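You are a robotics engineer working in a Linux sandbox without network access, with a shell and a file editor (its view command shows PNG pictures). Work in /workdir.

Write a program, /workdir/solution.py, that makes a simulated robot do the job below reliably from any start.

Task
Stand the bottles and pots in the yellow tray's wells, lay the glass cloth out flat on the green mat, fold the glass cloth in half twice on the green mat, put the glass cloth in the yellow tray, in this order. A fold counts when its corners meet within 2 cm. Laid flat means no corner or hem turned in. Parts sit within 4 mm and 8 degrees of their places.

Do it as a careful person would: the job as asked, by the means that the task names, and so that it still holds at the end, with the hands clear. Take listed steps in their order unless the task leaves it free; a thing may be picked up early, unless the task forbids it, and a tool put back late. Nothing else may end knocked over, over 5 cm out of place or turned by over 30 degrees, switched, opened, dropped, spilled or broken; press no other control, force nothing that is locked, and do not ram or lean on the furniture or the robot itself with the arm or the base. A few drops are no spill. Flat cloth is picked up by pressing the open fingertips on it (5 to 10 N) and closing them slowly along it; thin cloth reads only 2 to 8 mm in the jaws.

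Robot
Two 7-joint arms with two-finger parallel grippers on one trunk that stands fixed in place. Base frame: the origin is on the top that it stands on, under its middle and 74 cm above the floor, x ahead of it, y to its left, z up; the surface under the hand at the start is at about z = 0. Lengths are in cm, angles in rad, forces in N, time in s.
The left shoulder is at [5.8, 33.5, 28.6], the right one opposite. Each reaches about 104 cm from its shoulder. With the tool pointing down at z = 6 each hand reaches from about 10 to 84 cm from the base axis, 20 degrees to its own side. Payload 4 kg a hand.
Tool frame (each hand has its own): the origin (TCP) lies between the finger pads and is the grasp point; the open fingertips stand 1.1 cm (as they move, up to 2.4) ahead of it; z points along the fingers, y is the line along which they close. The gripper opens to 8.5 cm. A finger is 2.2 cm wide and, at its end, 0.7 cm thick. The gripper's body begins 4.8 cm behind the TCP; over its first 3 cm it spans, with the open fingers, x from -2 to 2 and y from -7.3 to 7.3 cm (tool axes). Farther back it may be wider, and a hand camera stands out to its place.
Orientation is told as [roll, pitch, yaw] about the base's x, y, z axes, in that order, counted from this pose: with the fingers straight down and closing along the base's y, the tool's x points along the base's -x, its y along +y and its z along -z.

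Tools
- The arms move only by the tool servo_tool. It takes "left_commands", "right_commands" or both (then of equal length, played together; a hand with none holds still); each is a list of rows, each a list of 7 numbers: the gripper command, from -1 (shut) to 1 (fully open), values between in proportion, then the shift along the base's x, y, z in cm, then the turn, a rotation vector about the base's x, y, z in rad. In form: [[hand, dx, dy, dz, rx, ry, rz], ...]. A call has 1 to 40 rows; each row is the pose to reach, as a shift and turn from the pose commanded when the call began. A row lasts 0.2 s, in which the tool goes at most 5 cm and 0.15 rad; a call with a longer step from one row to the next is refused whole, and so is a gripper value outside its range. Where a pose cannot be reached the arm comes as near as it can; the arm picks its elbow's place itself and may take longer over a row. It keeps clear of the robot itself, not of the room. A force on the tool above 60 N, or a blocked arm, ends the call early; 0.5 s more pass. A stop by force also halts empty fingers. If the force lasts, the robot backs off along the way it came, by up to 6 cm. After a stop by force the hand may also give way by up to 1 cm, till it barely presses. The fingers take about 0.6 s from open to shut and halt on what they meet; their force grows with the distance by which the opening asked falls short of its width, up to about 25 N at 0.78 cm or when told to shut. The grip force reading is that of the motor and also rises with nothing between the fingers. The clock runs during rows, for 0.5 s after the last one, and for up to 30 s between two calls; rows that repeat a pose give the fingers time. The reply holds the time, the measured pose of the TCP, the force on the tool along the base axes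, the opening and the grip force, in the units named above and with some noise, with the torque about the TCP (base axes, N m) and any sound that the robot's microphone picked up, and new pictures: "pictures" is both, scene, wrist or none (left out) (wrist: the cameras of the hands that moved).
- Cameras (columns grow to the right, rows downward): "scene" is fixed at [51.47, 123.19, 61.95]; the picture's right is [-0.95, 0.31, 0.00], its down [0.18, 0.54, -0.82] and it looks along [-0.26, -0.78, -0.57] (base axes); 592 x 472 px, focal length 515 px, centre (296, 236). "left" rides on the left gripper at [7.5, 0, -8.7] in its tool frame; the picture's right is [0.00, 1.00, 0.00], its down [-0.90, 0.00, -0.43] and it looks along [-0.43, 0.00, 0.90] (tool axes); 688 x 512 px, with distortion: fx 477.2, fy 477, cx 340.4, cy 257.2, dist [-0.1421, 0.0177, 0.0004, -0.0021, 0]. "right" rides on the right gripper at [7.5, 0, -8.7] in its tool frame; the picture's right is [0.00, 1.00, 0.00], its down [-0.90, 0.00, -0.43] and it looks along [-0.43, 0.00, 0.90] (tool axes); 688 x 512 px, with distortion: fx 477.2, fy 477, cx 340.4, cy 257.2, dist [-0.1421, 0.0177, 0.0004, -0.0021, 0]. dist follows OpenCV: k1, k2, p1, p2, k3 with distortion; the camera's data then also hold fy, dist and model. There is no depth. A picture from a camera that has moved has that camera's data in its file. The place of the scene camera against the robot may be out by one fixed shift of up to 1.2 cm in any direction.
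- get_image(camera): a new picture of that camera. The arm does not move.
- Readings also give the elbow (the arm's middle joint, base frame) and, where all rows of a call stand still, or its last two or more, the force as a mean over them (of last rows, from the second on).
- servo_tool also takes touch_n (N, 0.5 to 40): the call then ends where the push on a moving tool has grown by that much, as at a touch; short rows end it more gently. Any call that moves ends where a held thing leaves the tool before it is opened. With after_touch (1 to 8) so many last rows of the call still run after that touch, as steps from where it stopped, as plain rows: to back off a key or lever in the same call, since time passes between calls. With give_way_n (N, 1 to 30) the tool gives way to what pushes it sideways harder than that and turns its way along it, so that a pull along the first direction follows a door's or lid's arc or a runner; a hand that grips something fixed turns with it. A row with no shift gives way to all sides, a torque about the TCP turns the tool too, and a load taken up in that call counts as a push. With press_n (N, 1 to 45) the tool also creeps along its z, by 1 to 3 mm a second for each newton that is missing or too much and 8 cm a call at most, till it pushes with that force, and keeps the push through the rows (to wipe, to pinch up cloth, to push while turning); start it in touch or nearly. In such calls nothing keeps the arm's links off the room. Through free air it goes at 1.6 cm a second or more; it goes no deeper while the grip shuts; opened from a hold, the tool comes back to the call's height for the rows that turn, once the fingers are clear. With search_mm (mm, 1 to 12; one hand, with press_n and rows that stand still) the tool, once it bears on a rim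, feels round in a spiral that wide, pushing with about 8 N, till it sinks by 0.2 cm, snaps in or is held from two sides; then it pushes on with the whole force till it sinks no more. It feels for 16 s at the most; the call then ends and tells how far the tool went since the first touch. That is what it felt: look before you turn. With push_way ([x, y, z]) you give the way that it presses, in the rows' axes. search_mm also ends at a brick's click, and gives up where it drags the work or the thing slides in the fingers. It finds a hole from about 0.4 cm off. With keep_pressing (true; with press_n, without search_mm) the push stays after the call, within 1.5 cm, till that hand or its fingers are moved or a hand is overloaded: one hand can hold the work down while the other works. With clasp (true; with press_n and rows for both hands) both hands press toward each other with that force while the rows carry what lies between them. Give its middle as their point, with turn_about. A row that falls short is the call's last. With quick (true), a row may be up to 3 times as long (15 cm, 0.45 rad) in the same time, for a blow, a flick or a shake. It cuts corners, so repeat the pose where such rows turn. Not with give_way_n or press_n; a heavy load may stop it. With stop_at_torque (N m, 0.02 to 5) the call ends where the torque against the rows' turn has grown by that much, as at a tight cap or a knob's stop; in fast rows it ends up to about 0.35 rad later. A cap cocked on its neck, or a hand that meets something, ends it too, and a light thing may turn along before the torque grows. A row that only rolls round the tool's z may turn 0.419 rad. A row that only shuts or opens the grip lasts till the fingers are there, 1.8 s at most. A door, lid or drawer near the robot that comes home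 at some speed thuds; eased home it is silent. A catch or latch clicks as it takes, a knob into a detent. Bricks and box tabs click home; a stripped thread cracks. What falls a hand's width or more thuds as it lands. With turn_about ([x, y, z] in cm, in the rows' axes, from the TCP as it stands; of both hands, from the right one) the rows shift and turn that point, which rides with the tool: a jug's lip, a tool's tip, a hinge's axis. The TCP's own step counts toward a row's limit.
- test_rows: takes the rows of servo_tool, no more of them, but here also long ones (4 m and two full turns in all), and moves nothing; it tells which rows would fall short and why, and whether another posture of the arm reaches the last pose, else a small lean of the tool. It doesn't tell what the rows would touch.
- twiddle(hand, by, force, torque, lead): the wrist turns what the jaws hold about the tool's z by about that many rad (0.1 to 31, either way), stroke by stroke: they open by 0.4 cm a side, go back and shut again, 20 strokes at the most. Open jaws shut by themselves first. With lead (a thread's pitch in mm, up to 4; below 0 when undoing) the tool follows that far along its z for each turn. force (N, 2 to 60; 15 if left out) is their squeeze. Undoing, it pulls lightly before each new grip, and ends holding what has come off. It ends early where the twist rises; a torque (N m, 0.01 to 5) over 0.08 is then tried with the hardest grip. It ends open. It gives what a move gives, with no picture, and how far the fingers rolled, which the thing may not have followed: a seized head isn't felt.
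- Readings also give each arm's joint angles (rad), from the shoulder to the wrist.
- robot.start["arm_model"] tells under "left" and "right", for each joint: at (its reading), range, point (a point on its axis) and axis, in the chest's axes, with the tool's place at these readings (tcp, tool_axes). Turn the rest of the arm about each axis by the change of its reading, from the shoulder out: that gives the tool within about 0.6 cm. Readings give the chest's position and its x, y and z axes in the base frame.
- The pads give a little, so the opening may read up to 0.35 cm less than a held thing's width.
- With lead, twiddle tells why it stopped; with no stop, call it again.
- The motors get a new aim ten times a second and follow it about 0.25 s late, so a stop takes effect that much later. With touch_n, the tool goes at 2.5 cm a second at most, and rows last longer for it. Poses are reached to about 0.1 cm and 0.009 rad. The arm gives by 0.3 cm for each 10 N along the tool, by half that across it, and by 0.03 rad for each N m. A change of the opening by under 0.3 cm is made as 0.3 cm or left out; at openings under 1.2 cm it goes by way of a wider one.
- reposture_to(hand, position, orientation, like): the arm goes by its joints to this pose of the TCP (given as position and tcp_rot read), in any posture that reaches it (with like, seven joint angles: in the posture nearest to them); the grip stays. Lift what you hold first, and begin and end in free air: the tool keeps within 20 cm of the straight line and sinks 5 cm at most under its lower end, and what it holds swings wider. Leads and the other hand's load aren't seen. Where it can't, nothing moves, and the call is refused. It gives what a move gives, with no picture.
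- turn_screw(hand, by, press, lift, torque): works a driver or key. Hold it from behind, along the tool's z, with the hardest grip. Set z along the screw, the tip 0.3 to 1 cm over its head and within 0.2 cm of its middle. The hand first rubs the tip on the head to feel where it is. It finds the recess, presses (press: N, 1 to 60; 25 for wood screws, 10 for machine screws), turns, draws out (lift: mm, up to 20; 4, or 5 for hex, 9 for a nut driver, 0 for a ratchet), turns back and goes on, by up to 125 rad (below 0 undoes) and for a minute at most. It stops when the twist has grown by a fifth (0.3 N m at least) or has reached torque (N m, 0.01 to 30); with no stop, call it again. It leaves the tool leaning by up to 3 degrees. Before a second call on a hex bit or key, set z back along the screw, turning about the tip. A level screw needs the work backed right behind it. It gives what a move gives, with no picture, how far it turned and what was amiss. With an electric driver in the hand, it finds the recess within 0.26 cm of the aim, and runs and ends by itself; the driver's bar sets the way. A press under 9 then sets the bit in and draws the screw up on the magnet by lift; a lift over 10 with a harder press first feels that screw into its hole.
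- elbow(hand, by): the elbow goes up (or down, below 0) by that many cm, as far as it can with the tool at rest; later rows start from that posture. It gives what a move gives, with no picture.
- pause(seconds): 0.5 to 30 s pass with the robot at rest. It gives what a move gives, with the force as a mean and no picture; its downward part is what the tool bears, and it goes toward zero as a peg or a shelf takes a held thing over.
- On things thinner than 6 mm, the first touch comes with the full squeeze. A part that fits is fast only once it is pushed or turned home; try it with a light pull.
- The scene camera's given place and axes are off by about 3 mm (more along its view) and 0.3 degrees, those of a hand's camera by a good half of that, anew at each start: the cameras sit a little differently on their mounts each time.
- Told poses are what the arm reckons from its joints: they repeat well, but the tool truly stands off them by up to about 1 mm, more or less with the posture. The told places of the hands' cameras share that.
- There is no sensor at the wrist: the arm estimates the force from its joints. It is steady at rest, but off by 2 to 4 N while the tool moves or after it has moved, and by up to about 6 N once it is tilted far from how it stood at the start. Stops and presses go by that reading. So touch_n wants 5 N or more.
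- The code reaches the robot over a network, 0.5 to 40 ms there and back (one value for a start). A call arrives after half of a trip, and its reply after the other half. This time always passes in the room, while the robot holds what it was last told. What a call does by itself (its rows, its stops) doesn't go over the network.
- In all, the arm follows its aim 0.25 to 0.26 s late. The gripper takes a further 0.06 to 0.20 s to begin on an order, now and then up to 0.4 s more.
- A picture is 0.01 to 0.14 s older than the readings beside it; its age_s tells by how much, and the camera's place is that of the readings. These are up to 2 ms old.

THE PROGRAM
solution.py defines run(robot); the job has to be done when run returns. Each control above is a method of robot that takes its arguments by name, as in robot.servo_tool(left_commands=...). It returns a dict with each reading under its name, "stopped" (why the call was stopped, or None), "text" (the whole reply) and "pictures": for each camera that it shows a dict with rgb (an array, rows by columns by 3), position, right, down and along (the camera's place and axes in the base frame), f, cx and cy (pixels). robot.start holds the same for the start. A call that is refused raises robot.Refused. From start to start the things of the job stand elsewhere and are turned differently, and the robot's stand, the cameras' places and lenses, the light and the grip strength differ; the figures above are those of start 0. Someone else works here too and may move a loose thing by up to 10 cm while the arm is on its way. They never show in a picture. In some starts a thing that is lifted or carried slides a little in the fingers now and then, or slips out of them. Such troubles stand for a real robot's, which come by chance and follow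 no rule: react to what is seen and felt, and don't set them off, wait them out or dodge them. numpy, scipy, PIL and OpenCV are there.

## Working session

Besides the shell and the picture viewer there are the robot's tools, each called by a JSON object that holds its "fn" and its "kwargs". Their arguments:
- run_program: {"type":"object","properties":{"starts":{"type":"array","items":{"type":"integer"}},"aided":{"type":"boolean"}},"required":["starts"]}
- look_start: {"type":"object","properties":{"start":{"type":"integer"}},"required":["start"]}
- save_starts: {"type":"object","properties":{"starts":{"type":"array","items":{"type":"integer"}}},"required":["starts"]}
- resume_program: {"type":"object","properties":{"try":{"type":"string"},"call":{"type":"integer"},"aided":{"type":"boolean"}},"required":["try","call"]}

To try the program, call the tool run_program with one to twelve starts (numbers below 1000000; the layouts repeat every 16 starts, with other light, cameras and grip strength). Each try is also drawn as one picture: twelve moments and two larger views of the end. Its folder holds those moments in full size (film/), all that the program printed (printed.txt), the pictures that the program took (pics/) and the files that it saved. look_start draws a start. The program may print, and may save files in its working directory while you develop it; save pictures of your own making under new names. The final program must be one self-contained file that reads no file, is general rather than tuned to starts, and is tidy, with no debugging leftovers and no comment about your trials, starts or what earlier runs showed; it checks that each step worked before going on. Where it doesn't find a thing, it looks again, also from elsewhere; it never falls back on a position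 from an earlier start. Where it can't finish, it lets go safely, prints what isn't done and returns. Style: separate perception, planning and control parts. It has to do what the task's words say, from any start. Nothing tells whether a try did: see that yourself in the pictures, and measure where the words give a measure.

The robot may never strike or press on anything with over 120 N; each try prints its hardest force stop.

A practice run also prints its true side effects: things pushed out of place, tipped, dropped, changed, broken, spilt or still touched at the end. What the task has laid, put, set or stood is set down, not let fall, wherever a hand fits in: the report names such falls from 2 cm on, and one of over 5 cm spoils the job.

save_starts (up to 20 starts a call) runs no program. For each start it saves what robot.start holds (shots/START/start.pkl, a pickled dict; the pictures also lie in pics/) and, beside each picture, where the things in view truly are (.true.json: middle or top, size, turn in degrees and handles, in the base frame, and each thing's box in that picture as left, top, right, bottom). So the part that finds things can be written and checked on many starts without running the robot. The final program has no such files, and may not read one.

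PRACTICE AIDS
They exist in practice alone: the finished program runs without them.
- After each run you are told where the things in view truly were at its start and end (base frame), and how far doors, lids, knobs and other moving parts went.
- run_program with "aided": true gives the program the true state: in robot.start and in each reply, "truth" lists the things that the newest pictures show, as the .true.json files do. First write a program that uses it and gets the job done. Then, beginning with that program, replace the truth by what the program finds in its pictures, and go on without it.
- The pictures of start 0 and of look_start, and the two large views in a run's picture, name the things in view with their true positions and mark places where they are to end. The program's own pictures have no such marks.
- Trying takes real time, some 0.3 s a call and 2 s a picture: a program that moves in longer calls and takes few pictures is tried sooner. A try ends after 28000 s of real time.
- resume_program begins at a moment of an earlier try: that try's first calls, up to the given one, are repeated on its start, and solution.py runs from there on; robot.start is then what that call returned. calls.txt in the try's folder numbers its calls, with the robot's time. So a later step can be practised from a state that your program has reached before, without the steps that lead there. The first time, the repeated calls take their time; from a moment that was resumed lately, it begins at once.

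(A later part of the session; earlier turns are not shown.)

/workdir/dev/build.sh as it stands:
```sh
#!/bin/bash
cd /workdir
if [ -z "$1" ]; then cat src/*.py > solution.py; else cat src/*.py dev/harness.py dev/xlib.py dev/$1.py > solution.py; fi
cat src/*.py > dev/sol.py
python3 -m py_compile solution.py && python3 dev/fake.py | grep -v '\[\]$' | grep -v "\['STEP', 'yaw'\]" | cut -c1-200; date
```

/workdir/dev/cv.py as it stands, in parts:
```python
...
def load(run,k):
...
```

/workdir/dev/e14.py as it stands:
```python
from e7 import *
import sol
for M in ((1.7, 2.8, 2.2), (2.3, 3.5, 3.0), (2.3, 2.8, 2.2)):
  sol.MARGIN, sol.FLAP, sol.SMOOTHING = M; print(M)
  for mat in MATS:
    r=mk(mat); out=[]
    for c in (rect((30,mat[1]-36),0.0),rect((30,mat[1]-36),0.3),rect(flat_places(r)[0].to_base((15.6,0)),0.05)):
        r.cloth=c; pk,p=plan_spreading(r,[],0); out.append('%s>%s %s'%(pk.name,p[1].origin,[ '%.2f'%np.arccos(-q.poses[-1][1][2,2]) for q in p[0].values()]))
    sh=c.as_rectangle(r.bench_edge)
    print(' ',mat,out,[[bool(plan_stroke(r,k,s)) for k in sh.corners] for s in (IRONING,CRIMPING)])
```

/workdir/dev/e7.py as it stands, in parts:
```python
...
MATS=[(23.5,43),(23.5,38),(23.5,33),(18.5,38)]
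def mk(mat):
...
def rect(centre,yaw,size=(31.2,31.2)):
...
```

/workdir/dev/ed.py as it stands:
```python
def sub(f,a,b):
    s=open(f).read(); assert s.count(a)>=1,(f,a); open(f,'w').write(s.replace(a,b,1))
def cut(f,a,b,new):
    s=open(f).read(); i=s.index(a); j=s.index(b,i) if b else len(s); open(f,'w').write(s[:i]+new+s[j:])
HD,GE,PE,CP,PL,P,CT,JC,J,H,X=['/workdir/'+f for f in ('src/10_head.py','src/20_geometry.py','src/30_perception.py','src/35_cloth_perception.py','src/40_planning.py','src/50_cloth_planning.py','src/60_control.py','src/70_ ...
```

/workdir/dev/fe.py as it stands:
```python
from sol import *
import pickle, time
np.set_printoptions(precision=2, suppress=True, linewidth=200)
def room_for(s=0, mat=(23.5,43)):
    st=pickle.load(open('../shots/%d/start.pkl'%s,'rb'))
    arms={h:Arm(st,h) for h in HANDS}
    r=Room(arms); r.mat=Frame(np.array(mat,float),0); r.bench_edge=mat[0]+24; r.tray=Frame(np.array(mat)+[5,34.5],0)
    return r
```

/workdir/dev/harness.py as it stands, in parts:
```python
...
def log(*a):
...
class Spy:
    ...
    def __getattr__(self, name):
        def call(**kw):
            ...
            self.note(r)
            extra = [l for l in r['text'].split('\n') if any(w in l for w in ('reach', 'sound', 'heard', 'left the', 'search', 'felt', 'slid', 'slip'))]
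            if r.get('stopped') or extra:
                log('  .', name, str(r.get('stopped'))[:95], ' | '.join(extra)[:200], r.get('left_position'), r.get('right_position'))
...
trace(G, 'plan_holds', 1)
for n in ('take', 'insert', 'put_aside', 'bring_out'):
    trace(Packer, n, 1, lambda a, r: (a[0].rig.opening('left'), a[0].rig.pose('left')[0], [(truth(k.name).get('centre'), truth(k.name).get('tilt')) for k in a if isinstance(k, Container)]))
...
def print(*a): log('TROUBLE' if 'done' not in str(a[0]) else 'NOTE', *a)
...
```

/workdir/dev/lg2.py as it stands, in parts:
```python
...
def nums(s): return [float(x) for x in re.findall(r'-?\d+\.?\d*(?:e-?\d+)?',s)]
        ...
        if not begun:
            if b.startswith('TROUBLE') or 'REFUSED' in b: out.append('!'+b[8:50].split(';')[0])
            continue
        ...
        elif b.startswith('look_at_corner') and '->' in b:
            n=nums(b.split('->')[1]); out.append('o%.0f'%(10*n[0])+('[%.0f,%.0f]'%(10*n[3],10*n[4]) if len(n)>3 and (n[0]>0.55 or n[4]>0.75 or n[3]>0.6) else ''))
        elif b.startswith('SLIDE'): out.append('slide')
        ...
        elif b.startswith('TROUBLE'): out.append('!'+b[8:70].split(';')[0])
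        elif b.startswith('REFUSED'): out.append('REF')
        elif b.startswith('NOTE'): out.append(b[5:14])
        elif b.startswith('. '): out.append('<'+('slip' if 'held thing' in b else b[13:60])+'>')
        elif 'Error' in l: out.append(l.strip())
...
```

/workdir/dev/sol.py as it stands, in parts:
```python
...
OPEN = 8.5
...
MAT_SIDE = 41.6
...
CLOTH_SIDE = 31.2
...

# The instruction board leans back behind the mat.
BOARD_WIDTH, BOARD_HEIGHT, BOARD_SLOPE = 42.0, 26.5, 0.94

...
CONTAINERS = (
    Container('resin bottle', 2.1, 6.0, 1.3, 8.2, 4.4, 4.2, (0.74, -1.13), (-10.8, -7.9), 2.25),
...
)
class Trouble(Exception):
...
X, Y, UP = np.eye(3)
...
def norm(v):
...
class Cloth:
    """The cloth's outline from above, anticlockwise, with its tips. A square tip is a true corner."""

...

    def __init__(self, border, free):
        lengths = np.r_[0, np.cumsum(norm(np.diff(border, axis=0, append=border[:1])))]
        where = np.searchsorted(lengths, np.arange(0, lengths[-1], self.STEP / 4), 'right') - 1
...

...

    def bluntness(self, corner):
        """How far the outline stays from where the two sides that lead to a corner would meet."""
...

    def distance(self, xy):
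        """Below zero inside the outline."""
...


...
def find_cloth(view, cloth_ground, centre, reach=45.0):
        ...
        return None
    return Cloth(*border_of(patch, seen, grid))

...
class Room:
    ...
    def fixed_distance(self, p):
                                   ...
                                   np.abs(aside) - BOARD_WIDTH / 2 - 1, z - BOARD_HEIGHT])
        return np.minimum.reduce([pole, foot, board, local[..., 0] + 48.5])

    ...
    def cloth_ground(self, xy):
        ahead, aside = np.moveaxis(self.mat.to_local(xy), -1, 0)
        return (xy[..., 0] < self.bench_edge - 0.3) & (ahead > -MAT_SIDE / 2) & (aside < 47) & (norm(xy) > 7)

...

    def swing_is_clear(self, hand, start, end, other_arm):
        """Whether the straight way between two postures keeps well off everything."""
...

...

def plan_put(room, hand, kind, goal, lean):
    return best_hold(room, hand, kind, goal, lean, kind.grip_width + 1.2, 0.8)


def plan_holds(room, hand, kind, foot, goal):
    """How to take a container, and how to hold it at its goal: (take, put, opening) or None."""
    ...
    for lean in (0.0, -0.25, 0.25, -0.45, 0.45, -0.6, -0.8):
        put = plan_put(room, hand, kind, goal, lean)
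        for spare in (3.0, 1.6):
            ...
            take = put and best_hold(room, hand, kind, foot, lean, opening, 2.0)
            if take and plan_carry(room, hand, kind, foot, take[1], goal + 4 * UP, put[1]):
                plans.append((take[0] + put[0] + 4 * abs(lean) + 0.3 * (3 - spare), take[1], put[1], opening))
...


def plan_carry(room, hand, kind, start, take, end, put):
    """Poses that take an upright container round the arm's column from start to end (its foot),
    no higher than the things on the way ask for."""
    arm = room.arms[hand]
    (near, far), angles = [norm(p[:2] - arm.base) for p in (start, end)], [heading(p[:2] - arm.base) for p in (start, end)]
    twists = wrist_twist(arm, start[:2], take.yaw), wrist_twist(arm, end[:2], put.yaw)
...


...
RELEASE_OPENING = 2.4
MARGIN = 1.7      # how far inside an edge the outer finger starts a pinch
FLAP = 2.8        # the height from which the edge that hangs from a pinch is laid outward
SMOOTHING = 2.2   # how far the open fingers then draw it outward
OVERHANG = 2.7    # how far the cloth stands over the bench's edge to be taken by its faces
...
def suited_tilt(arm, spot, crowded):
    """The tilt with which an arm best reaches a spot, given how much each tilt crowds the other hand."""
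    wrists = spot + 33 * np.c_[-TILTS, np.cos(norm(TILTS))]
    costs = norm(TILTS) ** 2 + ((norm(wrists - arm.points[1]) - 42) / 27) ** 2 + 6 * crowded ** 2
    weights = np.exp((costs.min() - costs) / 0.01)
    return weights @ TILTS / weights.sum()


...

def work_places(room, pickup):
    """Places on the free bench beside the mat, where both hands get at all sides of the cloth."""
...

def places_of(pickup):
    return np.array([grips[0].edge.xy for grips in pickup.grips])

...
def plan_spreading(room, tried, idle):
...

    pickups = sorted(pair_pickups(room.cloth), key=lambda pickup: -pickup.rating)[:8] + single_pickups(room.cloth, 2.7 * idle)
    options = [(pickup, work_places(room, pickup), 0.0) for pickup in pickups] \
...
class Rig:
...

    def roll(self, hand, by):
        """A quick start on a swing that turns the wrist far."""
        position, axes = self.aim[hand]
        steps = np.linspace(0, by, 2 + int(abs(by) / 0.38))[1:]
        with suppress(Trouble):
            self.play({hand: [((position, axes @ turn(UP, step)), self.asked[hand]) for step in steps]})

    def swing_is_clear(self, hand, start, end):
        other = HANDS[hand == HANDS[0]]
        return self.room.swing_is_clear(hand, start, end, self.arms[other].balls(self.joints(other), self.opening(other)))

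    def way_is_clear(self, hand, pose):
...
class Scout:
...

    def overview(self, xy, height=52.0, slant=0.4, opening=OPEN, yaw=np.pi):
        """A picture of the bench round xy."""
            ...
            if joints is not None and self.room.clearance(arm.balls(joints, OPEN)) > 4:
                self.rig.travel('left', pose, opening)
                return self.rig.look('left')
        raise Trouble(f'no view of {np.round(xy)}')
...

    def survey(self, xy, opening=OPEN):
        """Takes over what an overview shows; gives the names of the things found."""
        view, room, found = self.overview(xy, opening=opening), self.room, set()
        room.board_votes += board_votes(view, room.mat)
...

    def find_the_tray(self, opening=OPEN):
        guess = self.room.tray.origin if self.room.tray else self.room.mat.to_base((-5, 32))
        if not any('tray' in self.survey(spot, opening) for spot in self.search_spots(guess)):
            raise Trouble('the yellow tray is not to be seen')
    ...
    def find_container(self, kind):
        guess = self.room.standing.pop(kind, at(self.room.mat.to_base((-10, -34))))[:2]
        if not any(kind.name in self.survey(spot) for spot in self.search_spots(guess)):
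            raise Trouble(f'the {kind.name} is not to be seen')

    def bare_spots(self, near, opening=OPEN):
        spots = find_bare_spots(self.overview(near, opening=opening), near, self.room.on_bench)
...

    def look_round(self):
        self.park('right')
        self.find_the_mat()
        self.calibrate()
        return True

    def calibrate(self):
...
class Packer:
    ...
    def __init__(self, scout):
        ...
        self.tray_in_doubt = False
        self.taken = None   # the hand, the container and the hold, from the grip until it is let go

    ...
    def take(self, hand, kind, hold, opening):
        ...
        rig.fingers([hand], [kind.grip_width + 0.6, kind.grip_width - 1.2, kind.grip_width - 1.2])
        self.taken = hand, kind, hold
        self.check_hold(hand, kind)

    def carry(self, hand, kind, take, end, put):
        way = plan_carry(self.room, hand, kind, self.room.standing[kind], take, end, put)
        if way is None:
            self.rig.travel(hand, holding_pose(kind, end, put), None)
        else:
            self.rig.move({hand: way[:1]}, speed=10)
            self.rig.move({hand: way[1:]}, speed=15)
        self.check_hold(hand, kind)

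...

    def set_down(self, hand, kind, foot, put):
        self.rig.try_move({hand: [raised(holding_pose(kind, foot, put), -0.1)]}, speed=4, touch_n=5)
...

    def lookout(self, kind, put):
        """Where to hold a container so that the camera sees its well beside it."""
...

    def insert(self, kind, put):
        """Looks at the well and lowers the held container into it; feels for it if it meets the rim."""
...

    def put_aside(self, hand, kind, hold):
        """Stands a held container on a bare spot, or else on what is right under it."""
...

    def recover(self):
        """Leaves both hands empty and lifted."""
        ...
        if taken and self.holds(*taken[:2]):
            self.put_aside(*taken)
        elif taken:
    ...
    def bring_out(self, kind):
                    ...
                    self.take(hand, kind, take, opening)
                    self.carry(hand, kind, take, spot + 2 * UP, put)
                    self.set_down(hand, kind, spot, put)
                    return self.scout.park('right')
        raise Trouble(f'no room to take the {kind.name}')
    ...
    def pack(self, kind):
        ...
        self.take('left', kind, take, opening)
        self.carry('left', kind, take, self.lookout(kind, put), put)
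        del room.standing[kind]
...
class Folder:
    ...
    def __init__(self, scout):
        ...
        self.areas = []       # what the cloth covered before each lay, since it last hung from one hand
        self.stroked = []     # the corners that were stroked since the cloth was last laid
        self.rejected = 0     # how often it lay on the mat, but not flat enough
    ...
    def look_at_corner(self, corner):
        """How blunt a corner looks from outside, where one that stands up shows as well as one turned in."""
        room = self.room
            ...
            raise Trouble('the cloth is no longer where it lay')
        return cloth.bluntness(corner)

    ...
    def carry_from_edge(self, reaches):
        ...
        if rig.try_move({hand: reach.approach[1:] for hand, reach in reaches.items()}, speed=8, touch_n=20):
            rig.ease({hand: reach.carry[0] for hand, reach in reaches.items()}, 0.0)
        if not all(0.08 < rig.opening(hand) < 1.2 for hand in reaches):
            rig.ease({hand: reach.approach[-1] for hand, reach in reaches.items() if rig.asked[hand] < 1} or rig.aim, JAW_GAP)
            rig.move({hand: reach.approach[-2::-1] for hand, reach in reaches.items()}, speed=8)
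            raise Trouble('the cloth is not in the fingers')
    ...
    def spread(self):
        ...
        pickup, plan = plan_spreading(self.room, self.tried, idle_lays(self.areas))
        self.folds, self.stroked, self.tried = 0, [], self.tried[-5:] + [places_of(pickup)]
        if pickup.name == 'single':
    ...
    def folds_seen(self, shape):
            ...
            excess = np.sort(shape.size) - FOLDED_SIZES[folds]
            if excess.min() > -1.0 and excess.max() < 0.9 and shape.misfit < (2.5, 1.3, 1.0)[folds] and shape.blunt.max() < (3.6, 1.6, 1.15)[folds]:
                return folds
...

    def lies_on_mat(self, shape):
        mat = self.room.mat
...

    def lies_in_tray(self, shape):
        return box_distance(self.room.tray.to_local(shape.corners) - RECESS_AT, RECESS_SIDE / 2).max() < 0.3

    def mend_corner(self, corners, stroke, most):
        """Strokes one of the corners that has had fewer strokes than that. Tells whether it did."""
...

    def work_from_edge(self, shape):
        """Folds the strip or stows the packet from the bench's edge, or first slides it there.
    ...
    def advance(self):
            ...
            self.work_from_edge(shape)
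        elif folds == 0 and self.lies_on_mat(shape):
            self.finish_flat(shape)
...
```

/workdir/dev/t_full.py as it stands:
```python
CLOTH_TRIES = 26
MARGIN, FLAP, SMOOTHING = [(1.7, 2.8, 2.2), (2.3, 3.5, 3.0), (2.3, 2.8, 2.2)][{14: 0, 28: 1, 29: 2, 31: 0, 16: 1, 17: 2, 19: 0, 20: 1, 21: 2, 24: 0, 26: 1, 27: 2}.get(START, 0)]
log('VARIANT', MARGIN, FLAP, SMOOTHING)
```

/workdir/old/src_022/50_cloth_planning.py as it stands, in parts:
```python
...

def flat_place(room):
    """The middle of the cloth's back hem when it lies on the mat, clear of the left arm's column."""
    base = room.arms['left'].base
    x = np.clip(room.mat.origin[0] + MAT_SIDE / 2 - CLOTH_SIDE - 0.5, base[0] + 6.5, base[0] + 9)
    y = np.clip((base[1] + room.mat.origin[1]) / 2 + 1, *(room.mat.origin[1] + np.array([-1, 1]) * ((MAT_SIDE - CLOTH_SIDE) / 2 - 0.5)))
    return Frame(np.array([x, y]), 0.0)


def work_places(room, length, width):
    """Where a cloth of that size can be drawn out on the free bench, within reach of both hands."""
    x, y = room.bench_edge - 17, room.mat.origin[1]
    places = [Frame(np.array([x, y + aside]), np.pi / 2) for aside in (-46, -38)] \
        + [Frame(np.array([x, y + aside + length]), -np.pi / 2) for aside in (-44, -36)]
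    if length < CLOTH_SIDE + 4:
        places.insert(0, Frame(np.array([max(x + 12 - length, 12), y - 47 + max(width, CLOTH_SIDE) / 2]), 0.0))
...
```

```bash
cd /workdir/dev; cat > /tmp/p.py <<'E'
from ed import *
# A
sub(P,"MARGIN = 1.7 ","MARGIN = 1.4 "); sub(P,"FLAP = 2.8 ","FLAP = 2.6 "); sub(P,"SMOOTHING = 2.2 ","SMOOTHING = 2.1 ")
open('t_full.py','w').write('CLOTH_TRIES = 26\n')
# F wall, rolls
sub(HD,"# The instruction board leans back behind the mat.\n","# The wall stands so far behind the mat's middle, and the instruction board leans back before it.\nWALL_BEHIND_MAT = 43.0\n")
sub(PL,"local[..., 0] + 48.5","local[..., 0] + WALL_BEHIND_MAT")
cut(CT,"    def roll(self","    def swing_is_clear",'''    def roll(self, hand, by):
        """A quick start on a swing that turns the wrist far, as far as the elbow keeps clear."""
        position, axes = self.aim[hand]
        for share in (1.0, 0.6):
            poses = [(position, axes @ turn(UP, step)) for step in np.linspace(0, share * by, 2 + int(abs(share * by) / 0.21))[1:]]
            if self.room.postures_along(hand, poses, self.joints(hand)):
                with suppress(Trouble):
                    self.play({hand: [(pose, self.asked[hand]) for pose in poses]})
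                return

''')
sub(P,'''    """The tilt with which an arm best reaches a spot, given how much each tilt crowds the other hand."""
    wrists = spot + 33 * np.c_[-TILTS, np.cos(norm(TILTS))]
    costs = norm(TILTS) ** 2 + ((norm(wrists - arm.points[1]) - 42) / 27) ** 2 + 6 * crowded ** 2
''','''    """The tilt with which an arm best reaches a spot, given how much each tilt crowds the other hand.
    The wrist keeps forward, or the elbow would swing back toward the wall."""
    wrists = spot + 33 * np.c_[-TILTS, np.cos(norm(TILTS))] - arm.points[1]
    costs = norm(TILTS) ** 2 + ((norm(wrists) - 42) / 27) ** 2 + (np.minimum(wrists[:, 0] - 16, 0) / 15) ** 2 + 6 * crowded ** 2
''')
# B
sub(JC,"        self.calibrate()\n        return True","        self.calibrate()\n        self.find_the_mat()\n        return True")
sub(J,'''            rig.ease({hand: reach.carry[0] for hand, reach in reaches.items()}, 0.0)
''','''            rig.ease({hand: reach.carry[0] for hand, reach in reaches.items()}, 0.0)
        elif rig.state['stopped']:
            self.room.bench_edge += 0.3   # it was nearer than it looked
''')
# C
sub(CP,'''    """The cloth's outline from above, anticlockwise, with its tips. A square tip is a true corner."""''','''    """The cloth's outline as seen from an eye, anticlockwise, with its tips. A square tip is a true corner."""''')
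sub(CP,"def __init__(self, border, free):\n","def __init__(self, border, free, eye):\n        self.eye = eye\n")
sub(CP,"Cloth(*border_of(patch, seen, grid))","Cloth(*border_of(patch, seen, grid), view.eye)")
cut(CP,"    def bluntness","    def distance",'''    def rise_at(self, corner, other):
        """How far a corner stands up, from its shift between this outline and that from another eye."""
        inward = unit(self.centre - corner)
        shifts = [np.min(view.points[norm(view.points - corner) < 5] @ inward, initial=corner @ inward + 5) for view in (self, other)]
        slants = [(corner - view.eye[:2]) @ inward / view.eye[2] for view in (self, other)]
        return (shifts[1] - shifts[0]) / max(0.5, slants[1] - slants[0])

''')
sub(J,'''"""How blunt a corner looks from outside, where one that stands up shows as well as one turned in."""''','''"""How far a corner stands up, from a second view of it from outside."""''')
sub(J,"return cloth.bluntness(corner)","return room.cloth.rise_at(corner, cloth)")
# D
sub(J,"shape.misfit < (2.5, 1.3, 1.0)[folds] and shape.blunt.max() < (3.6, 1.6, 1.15)[folds]","shape.misfit < (2.5, 0.8, 0.8)[folds] and shape.blunt.max() < (3.6, 1.0, 1.0)[folds]")
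# E
cut(J,"    def lies_on_mat","    def lies_in_tray",'')
sub(P,"def work_places",'''def flat_place(room):
    return Frame(flat_places(room)[0].to_base((CLOTH_SIDE / 2, 0)), 0.0)


def lies_on_mat(room, shape):
    """Whether the flat cloth is as far on the mat as the column lets it be, and clear of the column."""
    def overhang(corners):
        return max(0.0, box_distance(room.mat.to_local(corners), MAT_SIDE / 2).max())

    return overhang(shape.corners) < overhang(flat_place(room).to_base(CLOTH_SIDE * SQUARE)) + 1.5 \\
        and room.cloth.distance(room.arms['left'].base) > 5.3


def work_places''')
cut(J,"    def mend_corner","    def work_from_edge",'''    def times_pressed(self, xy):
        return sum(norm(xy - done) < 9 for done in self.pressed)

    def mend_corner(self, corners, stroke, most):
        """Strokes one of the corners that has had fewer strokes than that. Tells whether it did."""
        for corner in corners:
            parts = self.times_pressed(corner) < most and plan_stroke(self.room, corner, stroke)
            if parts:
                self.pressed.append(corner)
                self.iron(parts, stroke)
                return True
        return False

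    def finish_flat(self, shape):
        """Slides the open cloth fully on to the mat, mends a corner that is bunched or stands up, or else makes
        the first fold if the cloth lies flat enough. What many lays have not improved passes more easily."""
        room = self.room
        if not lies_on_mat(room, shape):
            parts = self.times_pressed(shape.frame.origin) < 3 and plan_slide(room, shape, flat_place(room))
            self.pressed.append(shape.frame.origin)
            return self.slide(parts) if parts else self.spread()
        if self.mend_corner(shape.corners[shape.blunt > 0.85], IRONING, 1):
            return None
        rises = np.array([self.look_at_corner(corner) for corner in shape.corners])
        if self.mend_corner(shape.corners[(rises > 0.62) | (shape.blunt > 1.1)], CRIMPING, 2):
            return None
        plan = max(shape.misfit, *shape.blunt, *(rises + 0.3)) < 1.1 + 0.1 * max(0, self.rejected - 2) and plan_first_fold(room, shape)
        if not plan:
            self.rejected += 1
            return self.spread()
        self.folds = 1
        return self.perform(plan, 9)

''')
sub(J,"self.stroked = []     # the corners that were stroked since the cloth was last laid","self.pressed = []     # where it was stroked or slid since it was last laid")
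sub(J,"self.folds, self.stroked, self.tried","self.folds, self.pressed, self.tried")
sub(J,"elif folds == 0 and self.lies_on_mat(shape):","elif folds == 0 and norm(shape.frame.origin - flat_place(self.room).origin) < 9:")
# G fetch
sub(P,'''def places_of(pickup):
    return np.array([grips[0].edge.xy for grips in pickup.grips])''','''def inner_pickups(cloth):
    """Places in the midst of the cloth, for when there is no room at its outline."""
    spots = sorted(Grid.around(cloth.centre, 12.0, 4.0).xy.reshape(-1, 2), key=cloth.distance)[:5]
    return [Pickup('single', [[Grip(xy, direction(angle), 4.0, 0.0, None) for angle in np.arange(4) * np.pi / 4]],
                   Frame(xy, side * np.pi / 2), CLOTH_SIDE + 4, -9.0) for xy, side in product(spots, (1, -1))]


def places_of(pickup):
    return np.array([(grips[0].edge or grips[0]).xy for grips in pickup.grips])''')
sub(P,"+ single_pickups(room.cloth, 2.7 * idle)","\\\n        + single_pickups(room.cloth, 2.7 * idle) + inner_pickups(room.cloth)")
sub(PL,"(aside < 47)","(aside < 52)")
# put back
sub(JC,"self.taken = None   # the hand, the container and the hold, from the grip until it is let go","self.taken = None   # from the grip until it is let go: the hand, the container, and the poses of its way")
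sub(JC,"self.taken = hand, kind, hold\n","self.taken = hand, kind, [pose]\n")
sub(JC,'''        if way is None:
            self.rig.travel(hand, holding_pose(kind, end, put), None)
        else:
            self.rig.move({hand: way[:1]}, speed=10)
            self.rig.move({hand: way[1:]}, speed=15)
''','''        if way is None:
            raise Trouble(f'no way to carry the {kind.name}')
        self.taken[2].extend(way)
        self.rig.move({hand: way[:1]}, speed=10)
        self.rig.move({hand: way[1:]}, speed=15)
''')
cut(JC,"    def set_down","    def lookout",'''    def set_down(self, hand, kind, pose):
        self.rig.try_move({hand: [raised(pose, -0.1)]}, speed=4, touch_n=5)
        self.let_go(hand, kind, at(pose[0], self.room.surface(pose[0])))

''')
sub(JC,"self.set_down(hand, kind, spot, put)\n                    return","self.set_down(hand, kind, holding_pose(kind, spot, put))\n                    return")
cut(JC,"    def put_aside","    def recover",'''    def put_back(self, hand, kind, way):
        """Takes a held container back the way it came, and stands it down."""
        rig = self.rig
        position, axes = rig.aim[hand]
        back = [raised(pose, 1.5) for pose in way[np.argmin([norm(pose[0] - position) for pose in way])::-1]]
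        if rig.try_move({hand: [(at(position, back[0][0][2]), axes)] + back}, speed=12):
            self.set_down(hand, kind, way[0])
        else:
            self.set_down(hand, kind, (at(rig.aim[hand][0], way[0][0][2]), rig.aim[hand][1]))

''')
sub(JC,"self.put_aside(*taken)","self.put_back(*taken)")
cut(JC,"    def bare_spots","    def look_round",'''    def bare_spots(self, near):
        return [at(spot, self.room.surface(spot)) for spot in find_bare_spots(self.overview(near), near, self.room.on_bench)]

''')
sub(JC,"slant=0.4, opening=OPEN, yaw=np.pi","slant=0.4, yaw=np.pi"); sub(JC,"self.rig.travel('left', pose, opening)\n","self.rig.travel('left', pose)\n")
sub(JC,"def survey(self, xy, opening=OPEN)","def survey(self, xy)"); sub(JC,"self.overview(xy, opening=opening), self.room","self.overview(xy), self.room")
sub(JC,"def find_the_tray(self, opening=OPEN)","def find_the_tray(self)"); sub(JC,"self.survey(spot, opening)","self.survey(spot)")
sub(H,"'put_aside'","'put_back'")
sub(H,"'felt', 'slid', 'slip')","'felt', 'slid', 'slip', 'leant')")
sub(H,"            if r.get('stopped') or extra:","            if min(r.get('left_elbow', [0])[0], r.get('right_elbow', [0])[0]) < -9: log('ELBOW', name, r['left_elbow'], r['right_elbow'], r['left_position'])\n            if r.get('stopped') or extra:")
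E
PYTHONPATH=.:$PYTHONPATH python3 /tmp/p.py; ./build.sh; grep -n "Cloth(" e7.py ev_sp.py fe.py e12.py e14.py pairs.py ../dev/xlib.py | cut -c1-200; grep -n "put_aside\|stroked" *.py | cut -c1-120
```

```text
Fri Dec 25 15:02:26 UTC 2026
e7.py:11:    return Cloth(b,np.ones(len(b),bool))
ev_sp.py:10:    e=S[k]; r=mk(e['mat'][0]); r.bench_edge=e['edge']; r.cloth=c=Cloth(*e['border']); calls.clear(); t=time.time(); p=plan_spreading(r,[],0)
pairs.py:30:        c=Cloth(*e['border'])
pairs.py:37:        ks=[k for k in S if lo<Cloth(*S[k]['border']).area<=hi]
sol.py:1879:        self.pressed = []     # where it was stroked or slid since it was last laid
```

```bash
cd /workdir/dev; cat > /tmp/p.py <<'E'
from ed import *
cut(JC,"    def lookout","    def insert",'')
sub(JC,"self.carry('left', kind, take, self.lookout(kind, put), put)","self.carry('left', kind, take, room.well_foot(kind), put)")
sub(JC,"self.carry(hand, kind, take, spot + 2 * UP, put)","self.carry(hand, kind, take, spot, put)")
sub(JC,"def carry(self, hand, kind, take, end, put):\n        way = plan_carry(self.room, hand, kind, self.room.standing[kind], take, end, put)","def carry(self, hand, kind, take, goal, put):\n        way = plan_carry(self.room, hand, kind, self.room.standing[kind], take, goal, put)")
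sub(PL,"take[1], goal + 4 * UP, put[1])","take[1], goal, put[1])")
sub(PL,'''def plan_carry(room, hand, kind, start, take, end, put):
    """Poses that take an upright container round the arm's column from start to end (its foot),
    no higher than the things on the way ask for."""
    arm = room.arms[hand]
''','''def plan_carry(room, hand, kind, start, take, goal, put):
    """Poses that take an upright container round the arm's column, no higher than the things on the
    way ask for. They end where the camera sees the goal beside the container."""
    arm, end = room.arms[hand], goal + at(direction(put.yaw) * (kind.radius + 1.0), 4.5)
''')
sub(PL,'''def plan_put(room, hand, kind, goal, lean):
    return best_hold(room, hand, kind, goal, lean, kind.grip_width + 1.2, 0.8)


''','')
sub(PL,"put = plan_put(room, hand, kind, goal, lean)","put = best_hold(room, hand, kind, goal, lean, kind.grip_width + 1.2, 0.8)")
sub('e7.py',"Cloth(b,np.ones(len(b),bool))","Cloth(b,np.ones(len(b),bool),None)")
sub('ev_sp.py',"Cloth(*e['border'])","Cloth(*e['border'],None)")
E
PYTHONPATH=.:$PYTHONPATH python3 /tmp/p.py; ./build.sh; cat e7.py | head -16; nproc
cat > e15.py <<'E'
from e7 import *
import sol,sys,json,glob
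for s in map(int,sys.argv[1:]):
    T={}
    for f in glob.glob('../shots/%d/pics/*.true.json'%s):
        j=json.load(open(f))
        for t in (j if isinstance(j,list) else j['things']): T[t['name']+('_top' if 'top' in t else '')]=t
    mat={1:(23.5,38),5:(23.5,38),8:(23.5,33),10:(18.5,38)}.get(s,(23.5,43)); r=mk(mat); r.standing={}
    for k in CONTAINERS:
        if k.name in T: r.standing[k]=at(T[k.name]['centre'][:2])
    out=[]
    for k in list(r.standing):
        p=plan_holds(r,'left',k,r.standing[k],r.well_foot(k)); out.append('%s %s %s'%(k.name[:4],r.standing[k][:2],p and '%.2f'%p[0].lean)); r.standing[k]=r.well_foot(k)
    print(s,out,flush=True)
E
(for i in 0 4 8 12; do python3 e15.py $i $((i+1)) $((i+2)) $((i+3)) & done; wait) 2>&1 | sort -n | cut -c1-250
```

```text
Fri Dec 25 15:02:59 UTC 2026
from fe import *
MATS=[(23.5,43),(23.5,38),(23.5,33),(18.5,38)]
def mk(mat):
    r=room_for(0,mat)
    r.board_votes[[i for i, p in enumerate(BOARD_PLACES) if abs(p.origin[0] + 26.1) < .3 and p.origin[1] == 2 and p.yaw == 0][0]] = 1
    for k in CONTAINERS: r.standing[k]=r.well_foot(k)
    return r
def rect(centre,yaw,size=(31.2,31.2)):
    c=Frame(np.array(centre,float),yaw).to_base(np.array(size)/2*[(-1,-1),(1,-1),(1,1),(-1,1)])
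    b=np.vstack([np.linspace(c[i],c[(i+1)%4],200,endpoint=False) for i in range(4)])
    return Cloth(b,np.ones(len(b),bool),None)
def show(name,plan,t):
    if not plan: print('  ',name,'NONE %.1fs'%(time.time()-t)); return
    print('  ',name,plan[1].origin,'%.2f'%plan[1].yaw,{h[0]:'%s c%.2f lean%.2f end%s'%(p.grip.xy,heading(p.grip.closing),p.hold.lean,p.poses[-1][1][:2,2]) for h,p in plan[0].items()},'%.1fs'%(time.time()-t))
if __name__=='__main__':
  for mat in MATS:
2
0 ['resi [ 4.3 13.6] -0.45', 'hard [ 0.7 56.9] 0.00', 'pigm [11.6 15.8] -0.25', 'gel  [ 5.5 73.2] 0.00']
1 ['resi [14.8  6.8] 0.00', 'hard [ 5.7 73.2] 0.00', 'pigm [15.4  0.3] 0.00', 'gel  [ 3.6 65.6] 0.00']
2 ['resi [13.8  9.3] 0.00', 'hard [ 3.1 69.5] 0.00', 'pigm [7.8 8.1] -0.25', 'gel  [ 1.6 77.3] 0.00']
3 ['resi [ 8.4 17.4] -0.45', 'hard [ 8.4 80.3] 0.00', 'pigm [7.2 8.8] -0.25', 'gel  [ 6.5 71.9] 0.00']
4 ['resi [20.3  8. ] 0.00', 'hard [ 9.9 84.8] 0.00', 'pigm [14.9 17.2] -0.25', 'gel  [ 1.2 88.1] 0.00']
5 ['resi [16.9 12.1] -0.25', 'hard [ 8.8 62.7] 0.00', 'pigm [ 7.8 10.8] -0.25', 'gel  [ 6.8 78.8] 0.00']
6 ['resi [ 7.4 14. ] -0.25', 'hard [ 6.4 67.8] 0.00', 'pigm [17.8  3.7] 0.00', 'gel  [ 1.9 78.7] 0.00']
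7 ['resi [16.3 11.8] -0.25', 'hard [ 5.5 68.1] 0.00', 'pigm [8.4 2.5] -0.25', 'gel  [-1.5 75. ] 0.00']
8 ['resi [11.9  6.4] 0.00', 'hard [ 2.3 62.8] 0.00', 'pigm [11.1 -7.1] 0.00', 'gel  [ 3.3 73.3] 0.00']
9 ['resi [19.7 11. ] 0.00', 'hard [ 4.2 72.3] 0.00', 'pigm [13.6  3. ] 0.00', 'gel  [-2.3 85.7] 0.00']
10 ['resi [ 5.9 11.5] -0.45', 'hard [ 2.1 68.6] 0.00', 'pigm [ 8.2 -1.4] -0.45', 'gel  [ 0.6 76.5] 0.00']
11 ['resi [ 2.2 13. ] -0.80', 'hard [ 2.  65.3] 0.00', 'pigm [17.8 -5.2] 0.00', 'gel  [ 8.  75.4] 0.00']
12 ['resi [16.7  8.4] 0.00', 'hard [10.3 73.5] 0.00', 'pigm [ 9.  11.5] -0.25', 'gel  [ 2.8 74.5] 0.00']
13 ['resi [13.1  1.8] 0.00', 'hard [-1.5 76.4] 0.00', 'pigm [ 5.7 10.4] -0.45', 'gel  [ 6.5 83.9] 0.00']
14 ['resi [13.  12.8] -0.25', 'hard [ 0.9 73.7] 0.00', 'pigm [20.1  7.9] 0.00', 'gel  [ 8.  71.8] 0.00']
15 ['resi [18.2  7.1] 0.00', 'hard [ 9.  68.1] 0.00', 'pigm [ 1.6 20.5] -0.60', 'gel  [ 0.6 81.5] 0.00']
```

```bash
cd /workdir/dev; cat > e16.py <<'E'
from e7 import *
import sol,sys
mat=MATS[int(sys.argv[1])]; r=mk(mat); y=mat[1]-36; out=[]
for yaw in (0,0.4,-0.4):
  r.cloth=c=rect((mat[0]+6,y),yaw)
  for pk in pair_pickups(c):
    if pk.name!='hem': continue
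    s='h%.1f:'%pk.source.yaw
    for g in work_places(r,pk):
        p=plan_lay(r,pk,[g]); 
        if p:
            xs=[]
            for h,part in p[0].items():
                a=r.arms[h]; j=a.posture(pinching_pose(r,part.grip,part.hold)); xs+=[a.forward(q)[1][3,0] for q in r.postures_along(h,part.poses,j)]
            s+=' %d(%.0f)'%(g.yaw/np.pi*2,min(xs))
    out.append(s)
print(mat,' | '.join(out))
for xy,size in ((tray_place(r).origin,(14,16)),(tray_place(r).origin-[0,8],(14,20))):
    r.cloth=c=rect(xy,0.2,size); t=time.time()
    try: pk,p=plan_spreading(r,[],0); print('  tray',pk.name,pk.rating,places_of(pk),p[1],'%.0fs'%(time.time()-t))
    except Trouble as e: print('  tray',e,'%.0fs'%(time.time()-t))
    print('  inner',[bool(plan_lay(r,pk,work_places(r,pk))) for pk in inner_pickups(c)])
E
(for i in 0 1 2 3; do python3 e16.py $i > /tmp/o$i & done; wait; cat /tmp/o[0-3]) 2>&1 | cut -c1-700
```

```text
(23.5, 43) h1.6: 2(-5) 2(-3) 1(9) | h-3.1: 2(-5) 2(-3) -1(4) 1(3) | h-1.6: -1(5) | h-0.0: 0(3) -1(-2) | h2.0: 2(-5) 2(-3) 1(8) | h-2.7: 2(-5) 2(-3) -1(3) 1(0) | h-1.2: 0(7) -1(1) | h0.4: 0(1) -1(-3) 1(-12) | h1.2: 1(-7) | h2.7: 2(-5) 2(-3) 1(6) | h-2.0: 2(0) 2(2) -1(2) | h-0.4: 0(4) -1(-0)
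  tray single -1.7184850993973324 [[37.37 86.73]] Frame(origin=array([33.5, 32. ]), yaw=-1.5707963267948966) 4s
  inner [False, False, False, True, False, False, False, True, False, False]
  tray single -1.63966127301551 [[36.97 80.69]] Frame(origin=array([ 28.5, -10. ]), yaw=1.5707963267948966) 5s
  inner [False, True, False, True, False, False, False, False, False, True]
(23.5, 38) h1.6: 0(-1) 2(-0) 2(0) -1(-3) 1(9) | h-3.1: 2(-0) 2(1) -1(5) 1(4) | h-1.6: 0(6) 2(-1) 2(-0) -1(7) | h-0.0: 0(5) -1(2) | h2.0: 2(-0) 2(-1) -1(-3) 1(2) | h-2.7: 2(-0) 2(1) -1(6) 1(1) | h-1.2: 0(6) -1(-2) | h0.4: 0(4) -1(-3) 1(-8) | h1.2: 0(-0) -1(-9) 1(-4) | h2.7: 2(-0) 2(1) -1(3) 1(7) | h-2.0: 2(2) 2(0) -1(6) | h-0.4: 0(6) -1(-4) 1(-7)
  tray single -1.7184850993973337 [[37.37 81.73]] Frame(origin=array([33.5, 27. ]), yaw=-1.5707963267948966) 4s
  inner [False, True, False, True, False, False, False, True, False, False]
  tray single -1.6396612730155042 [[36.97 75.69]] Frame(origin=array([ 28.5, -15. ]), yaw=1.5707963267948966) 5s
  inner [False, True, False, True, False, False, False, False, False, True]
(23.5, 33) h1.6: 0(7) 2(-0) 1(6) | h-3.1: 2(-1) 2(-3) -1(4) 1(5) | h-1.6: 0(-1) 2(-1) 2(-3) -1(8) 1(-9) | h-0.0: 0(5) 1(-6) | h2.0: 2(4) 2(-2) 1(5) | h-2.7: 2(-1) 2(-3) -1(7) 1(3) | h-1.2: 0(-1) -1(-4) 1(-8) | h0.4: 0(5) -1(-8) 1(-4) | h1.2: 0(6) 1(-1) | h2.7: 2(-1) 2(-3) -1(1) 1(5) | h-2.0: 2(-1) 2(-3) -1(7) | h-0.4: 0(5) -1(-9) 1(-6)
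  tray single -1.7184814847657388 [[37.37 76.73]] Frame(origin=array([28.5, 22. ]), yaw=-1.5707963267948966) 2s
  inner [False, True, False, True, False, False, False, True, False, False]
  tray single -1.6396612730155042 [[36.97 70.69]] Frame(origin=array([ 28.5, -20. ]), yaw=1.5707963267948966) 4s
  inner [False, True, False, True, False, False, False, False, False, True]
(18.5, 38) h1.6: 0(-2) 2(0) 2(-0) 1(7) | h-3.1: 2(-0) 2(1) -1(3) 1(2) | h-1.6: 0(6) 2(-0) 2(0) -1(6) | h-0.0: 0(4) -1(0) | h2.0: 2(-0) 2(2) 1(3) | h-2.7: 2(-1) 2(0) -1(4) 1(-1) | h-1.2: 0(6) -1(-2) | h0.4: | h1.2: 0(-2) 1(-4) | h2.7: 2(-0) 2(1) 1(4) | h-2.0: 2(-2) 2(-1) -1(3) | h-0.4: 0(4)
  tray single -1.7184919352851442 [[32.37 81.73]] Frame(origin=array([ 23.5, -15. ]), yaw=1.5707963267948966) 5s
  inner [False, False, False, False, False, False, False, False, False, False]
  tray single -7.0 [[30.05 75.3 ]] Frame(origin=array([ 28.5, -15. ]), yaw=1.5707963267948966) 40s
  inner [False, False, False, False, False, False, False, False, False, False]
```

```bash
cd /workdir/dev; echo "CLOTH_TRIES = 28" > t_full.py; python3 - <<'E'
s=open('lg2.py').read()
s=s.replace("(n[0]>0.55 or n[4]>0.75 or n[3]>0.6)","(n[0]>0.55 or n[4]>0.95 or n[3]>0.6)")
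s=s.replace("elif b.startswith('REFUSED')","elif b.startswith('ELBOW'): out.append('ELBOW%.0f'%min(nums(b)[0],nums(b)[3]))\n        elif b.startswith('REFUSED')")
s=s.replace("if b.startswith('TROUBLE') or 'REFUSED' in b:","if b.startswith('TROUBLE') or 'REFUSED' in b or 'ELBOW' in b or 'leant' in b:")
s=s.replace("('slip' if 'held thing' in b else b[13:60])","('LEANT' if 'leant' in b else 'slip' if 'held thing' in b else b[13:60])")
open('lg2.py','w').write(s)
E
./build.sh t_full | tail -1; cp -r ../src ../old/src_068
```

```text
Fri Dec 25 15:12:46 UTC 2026
```

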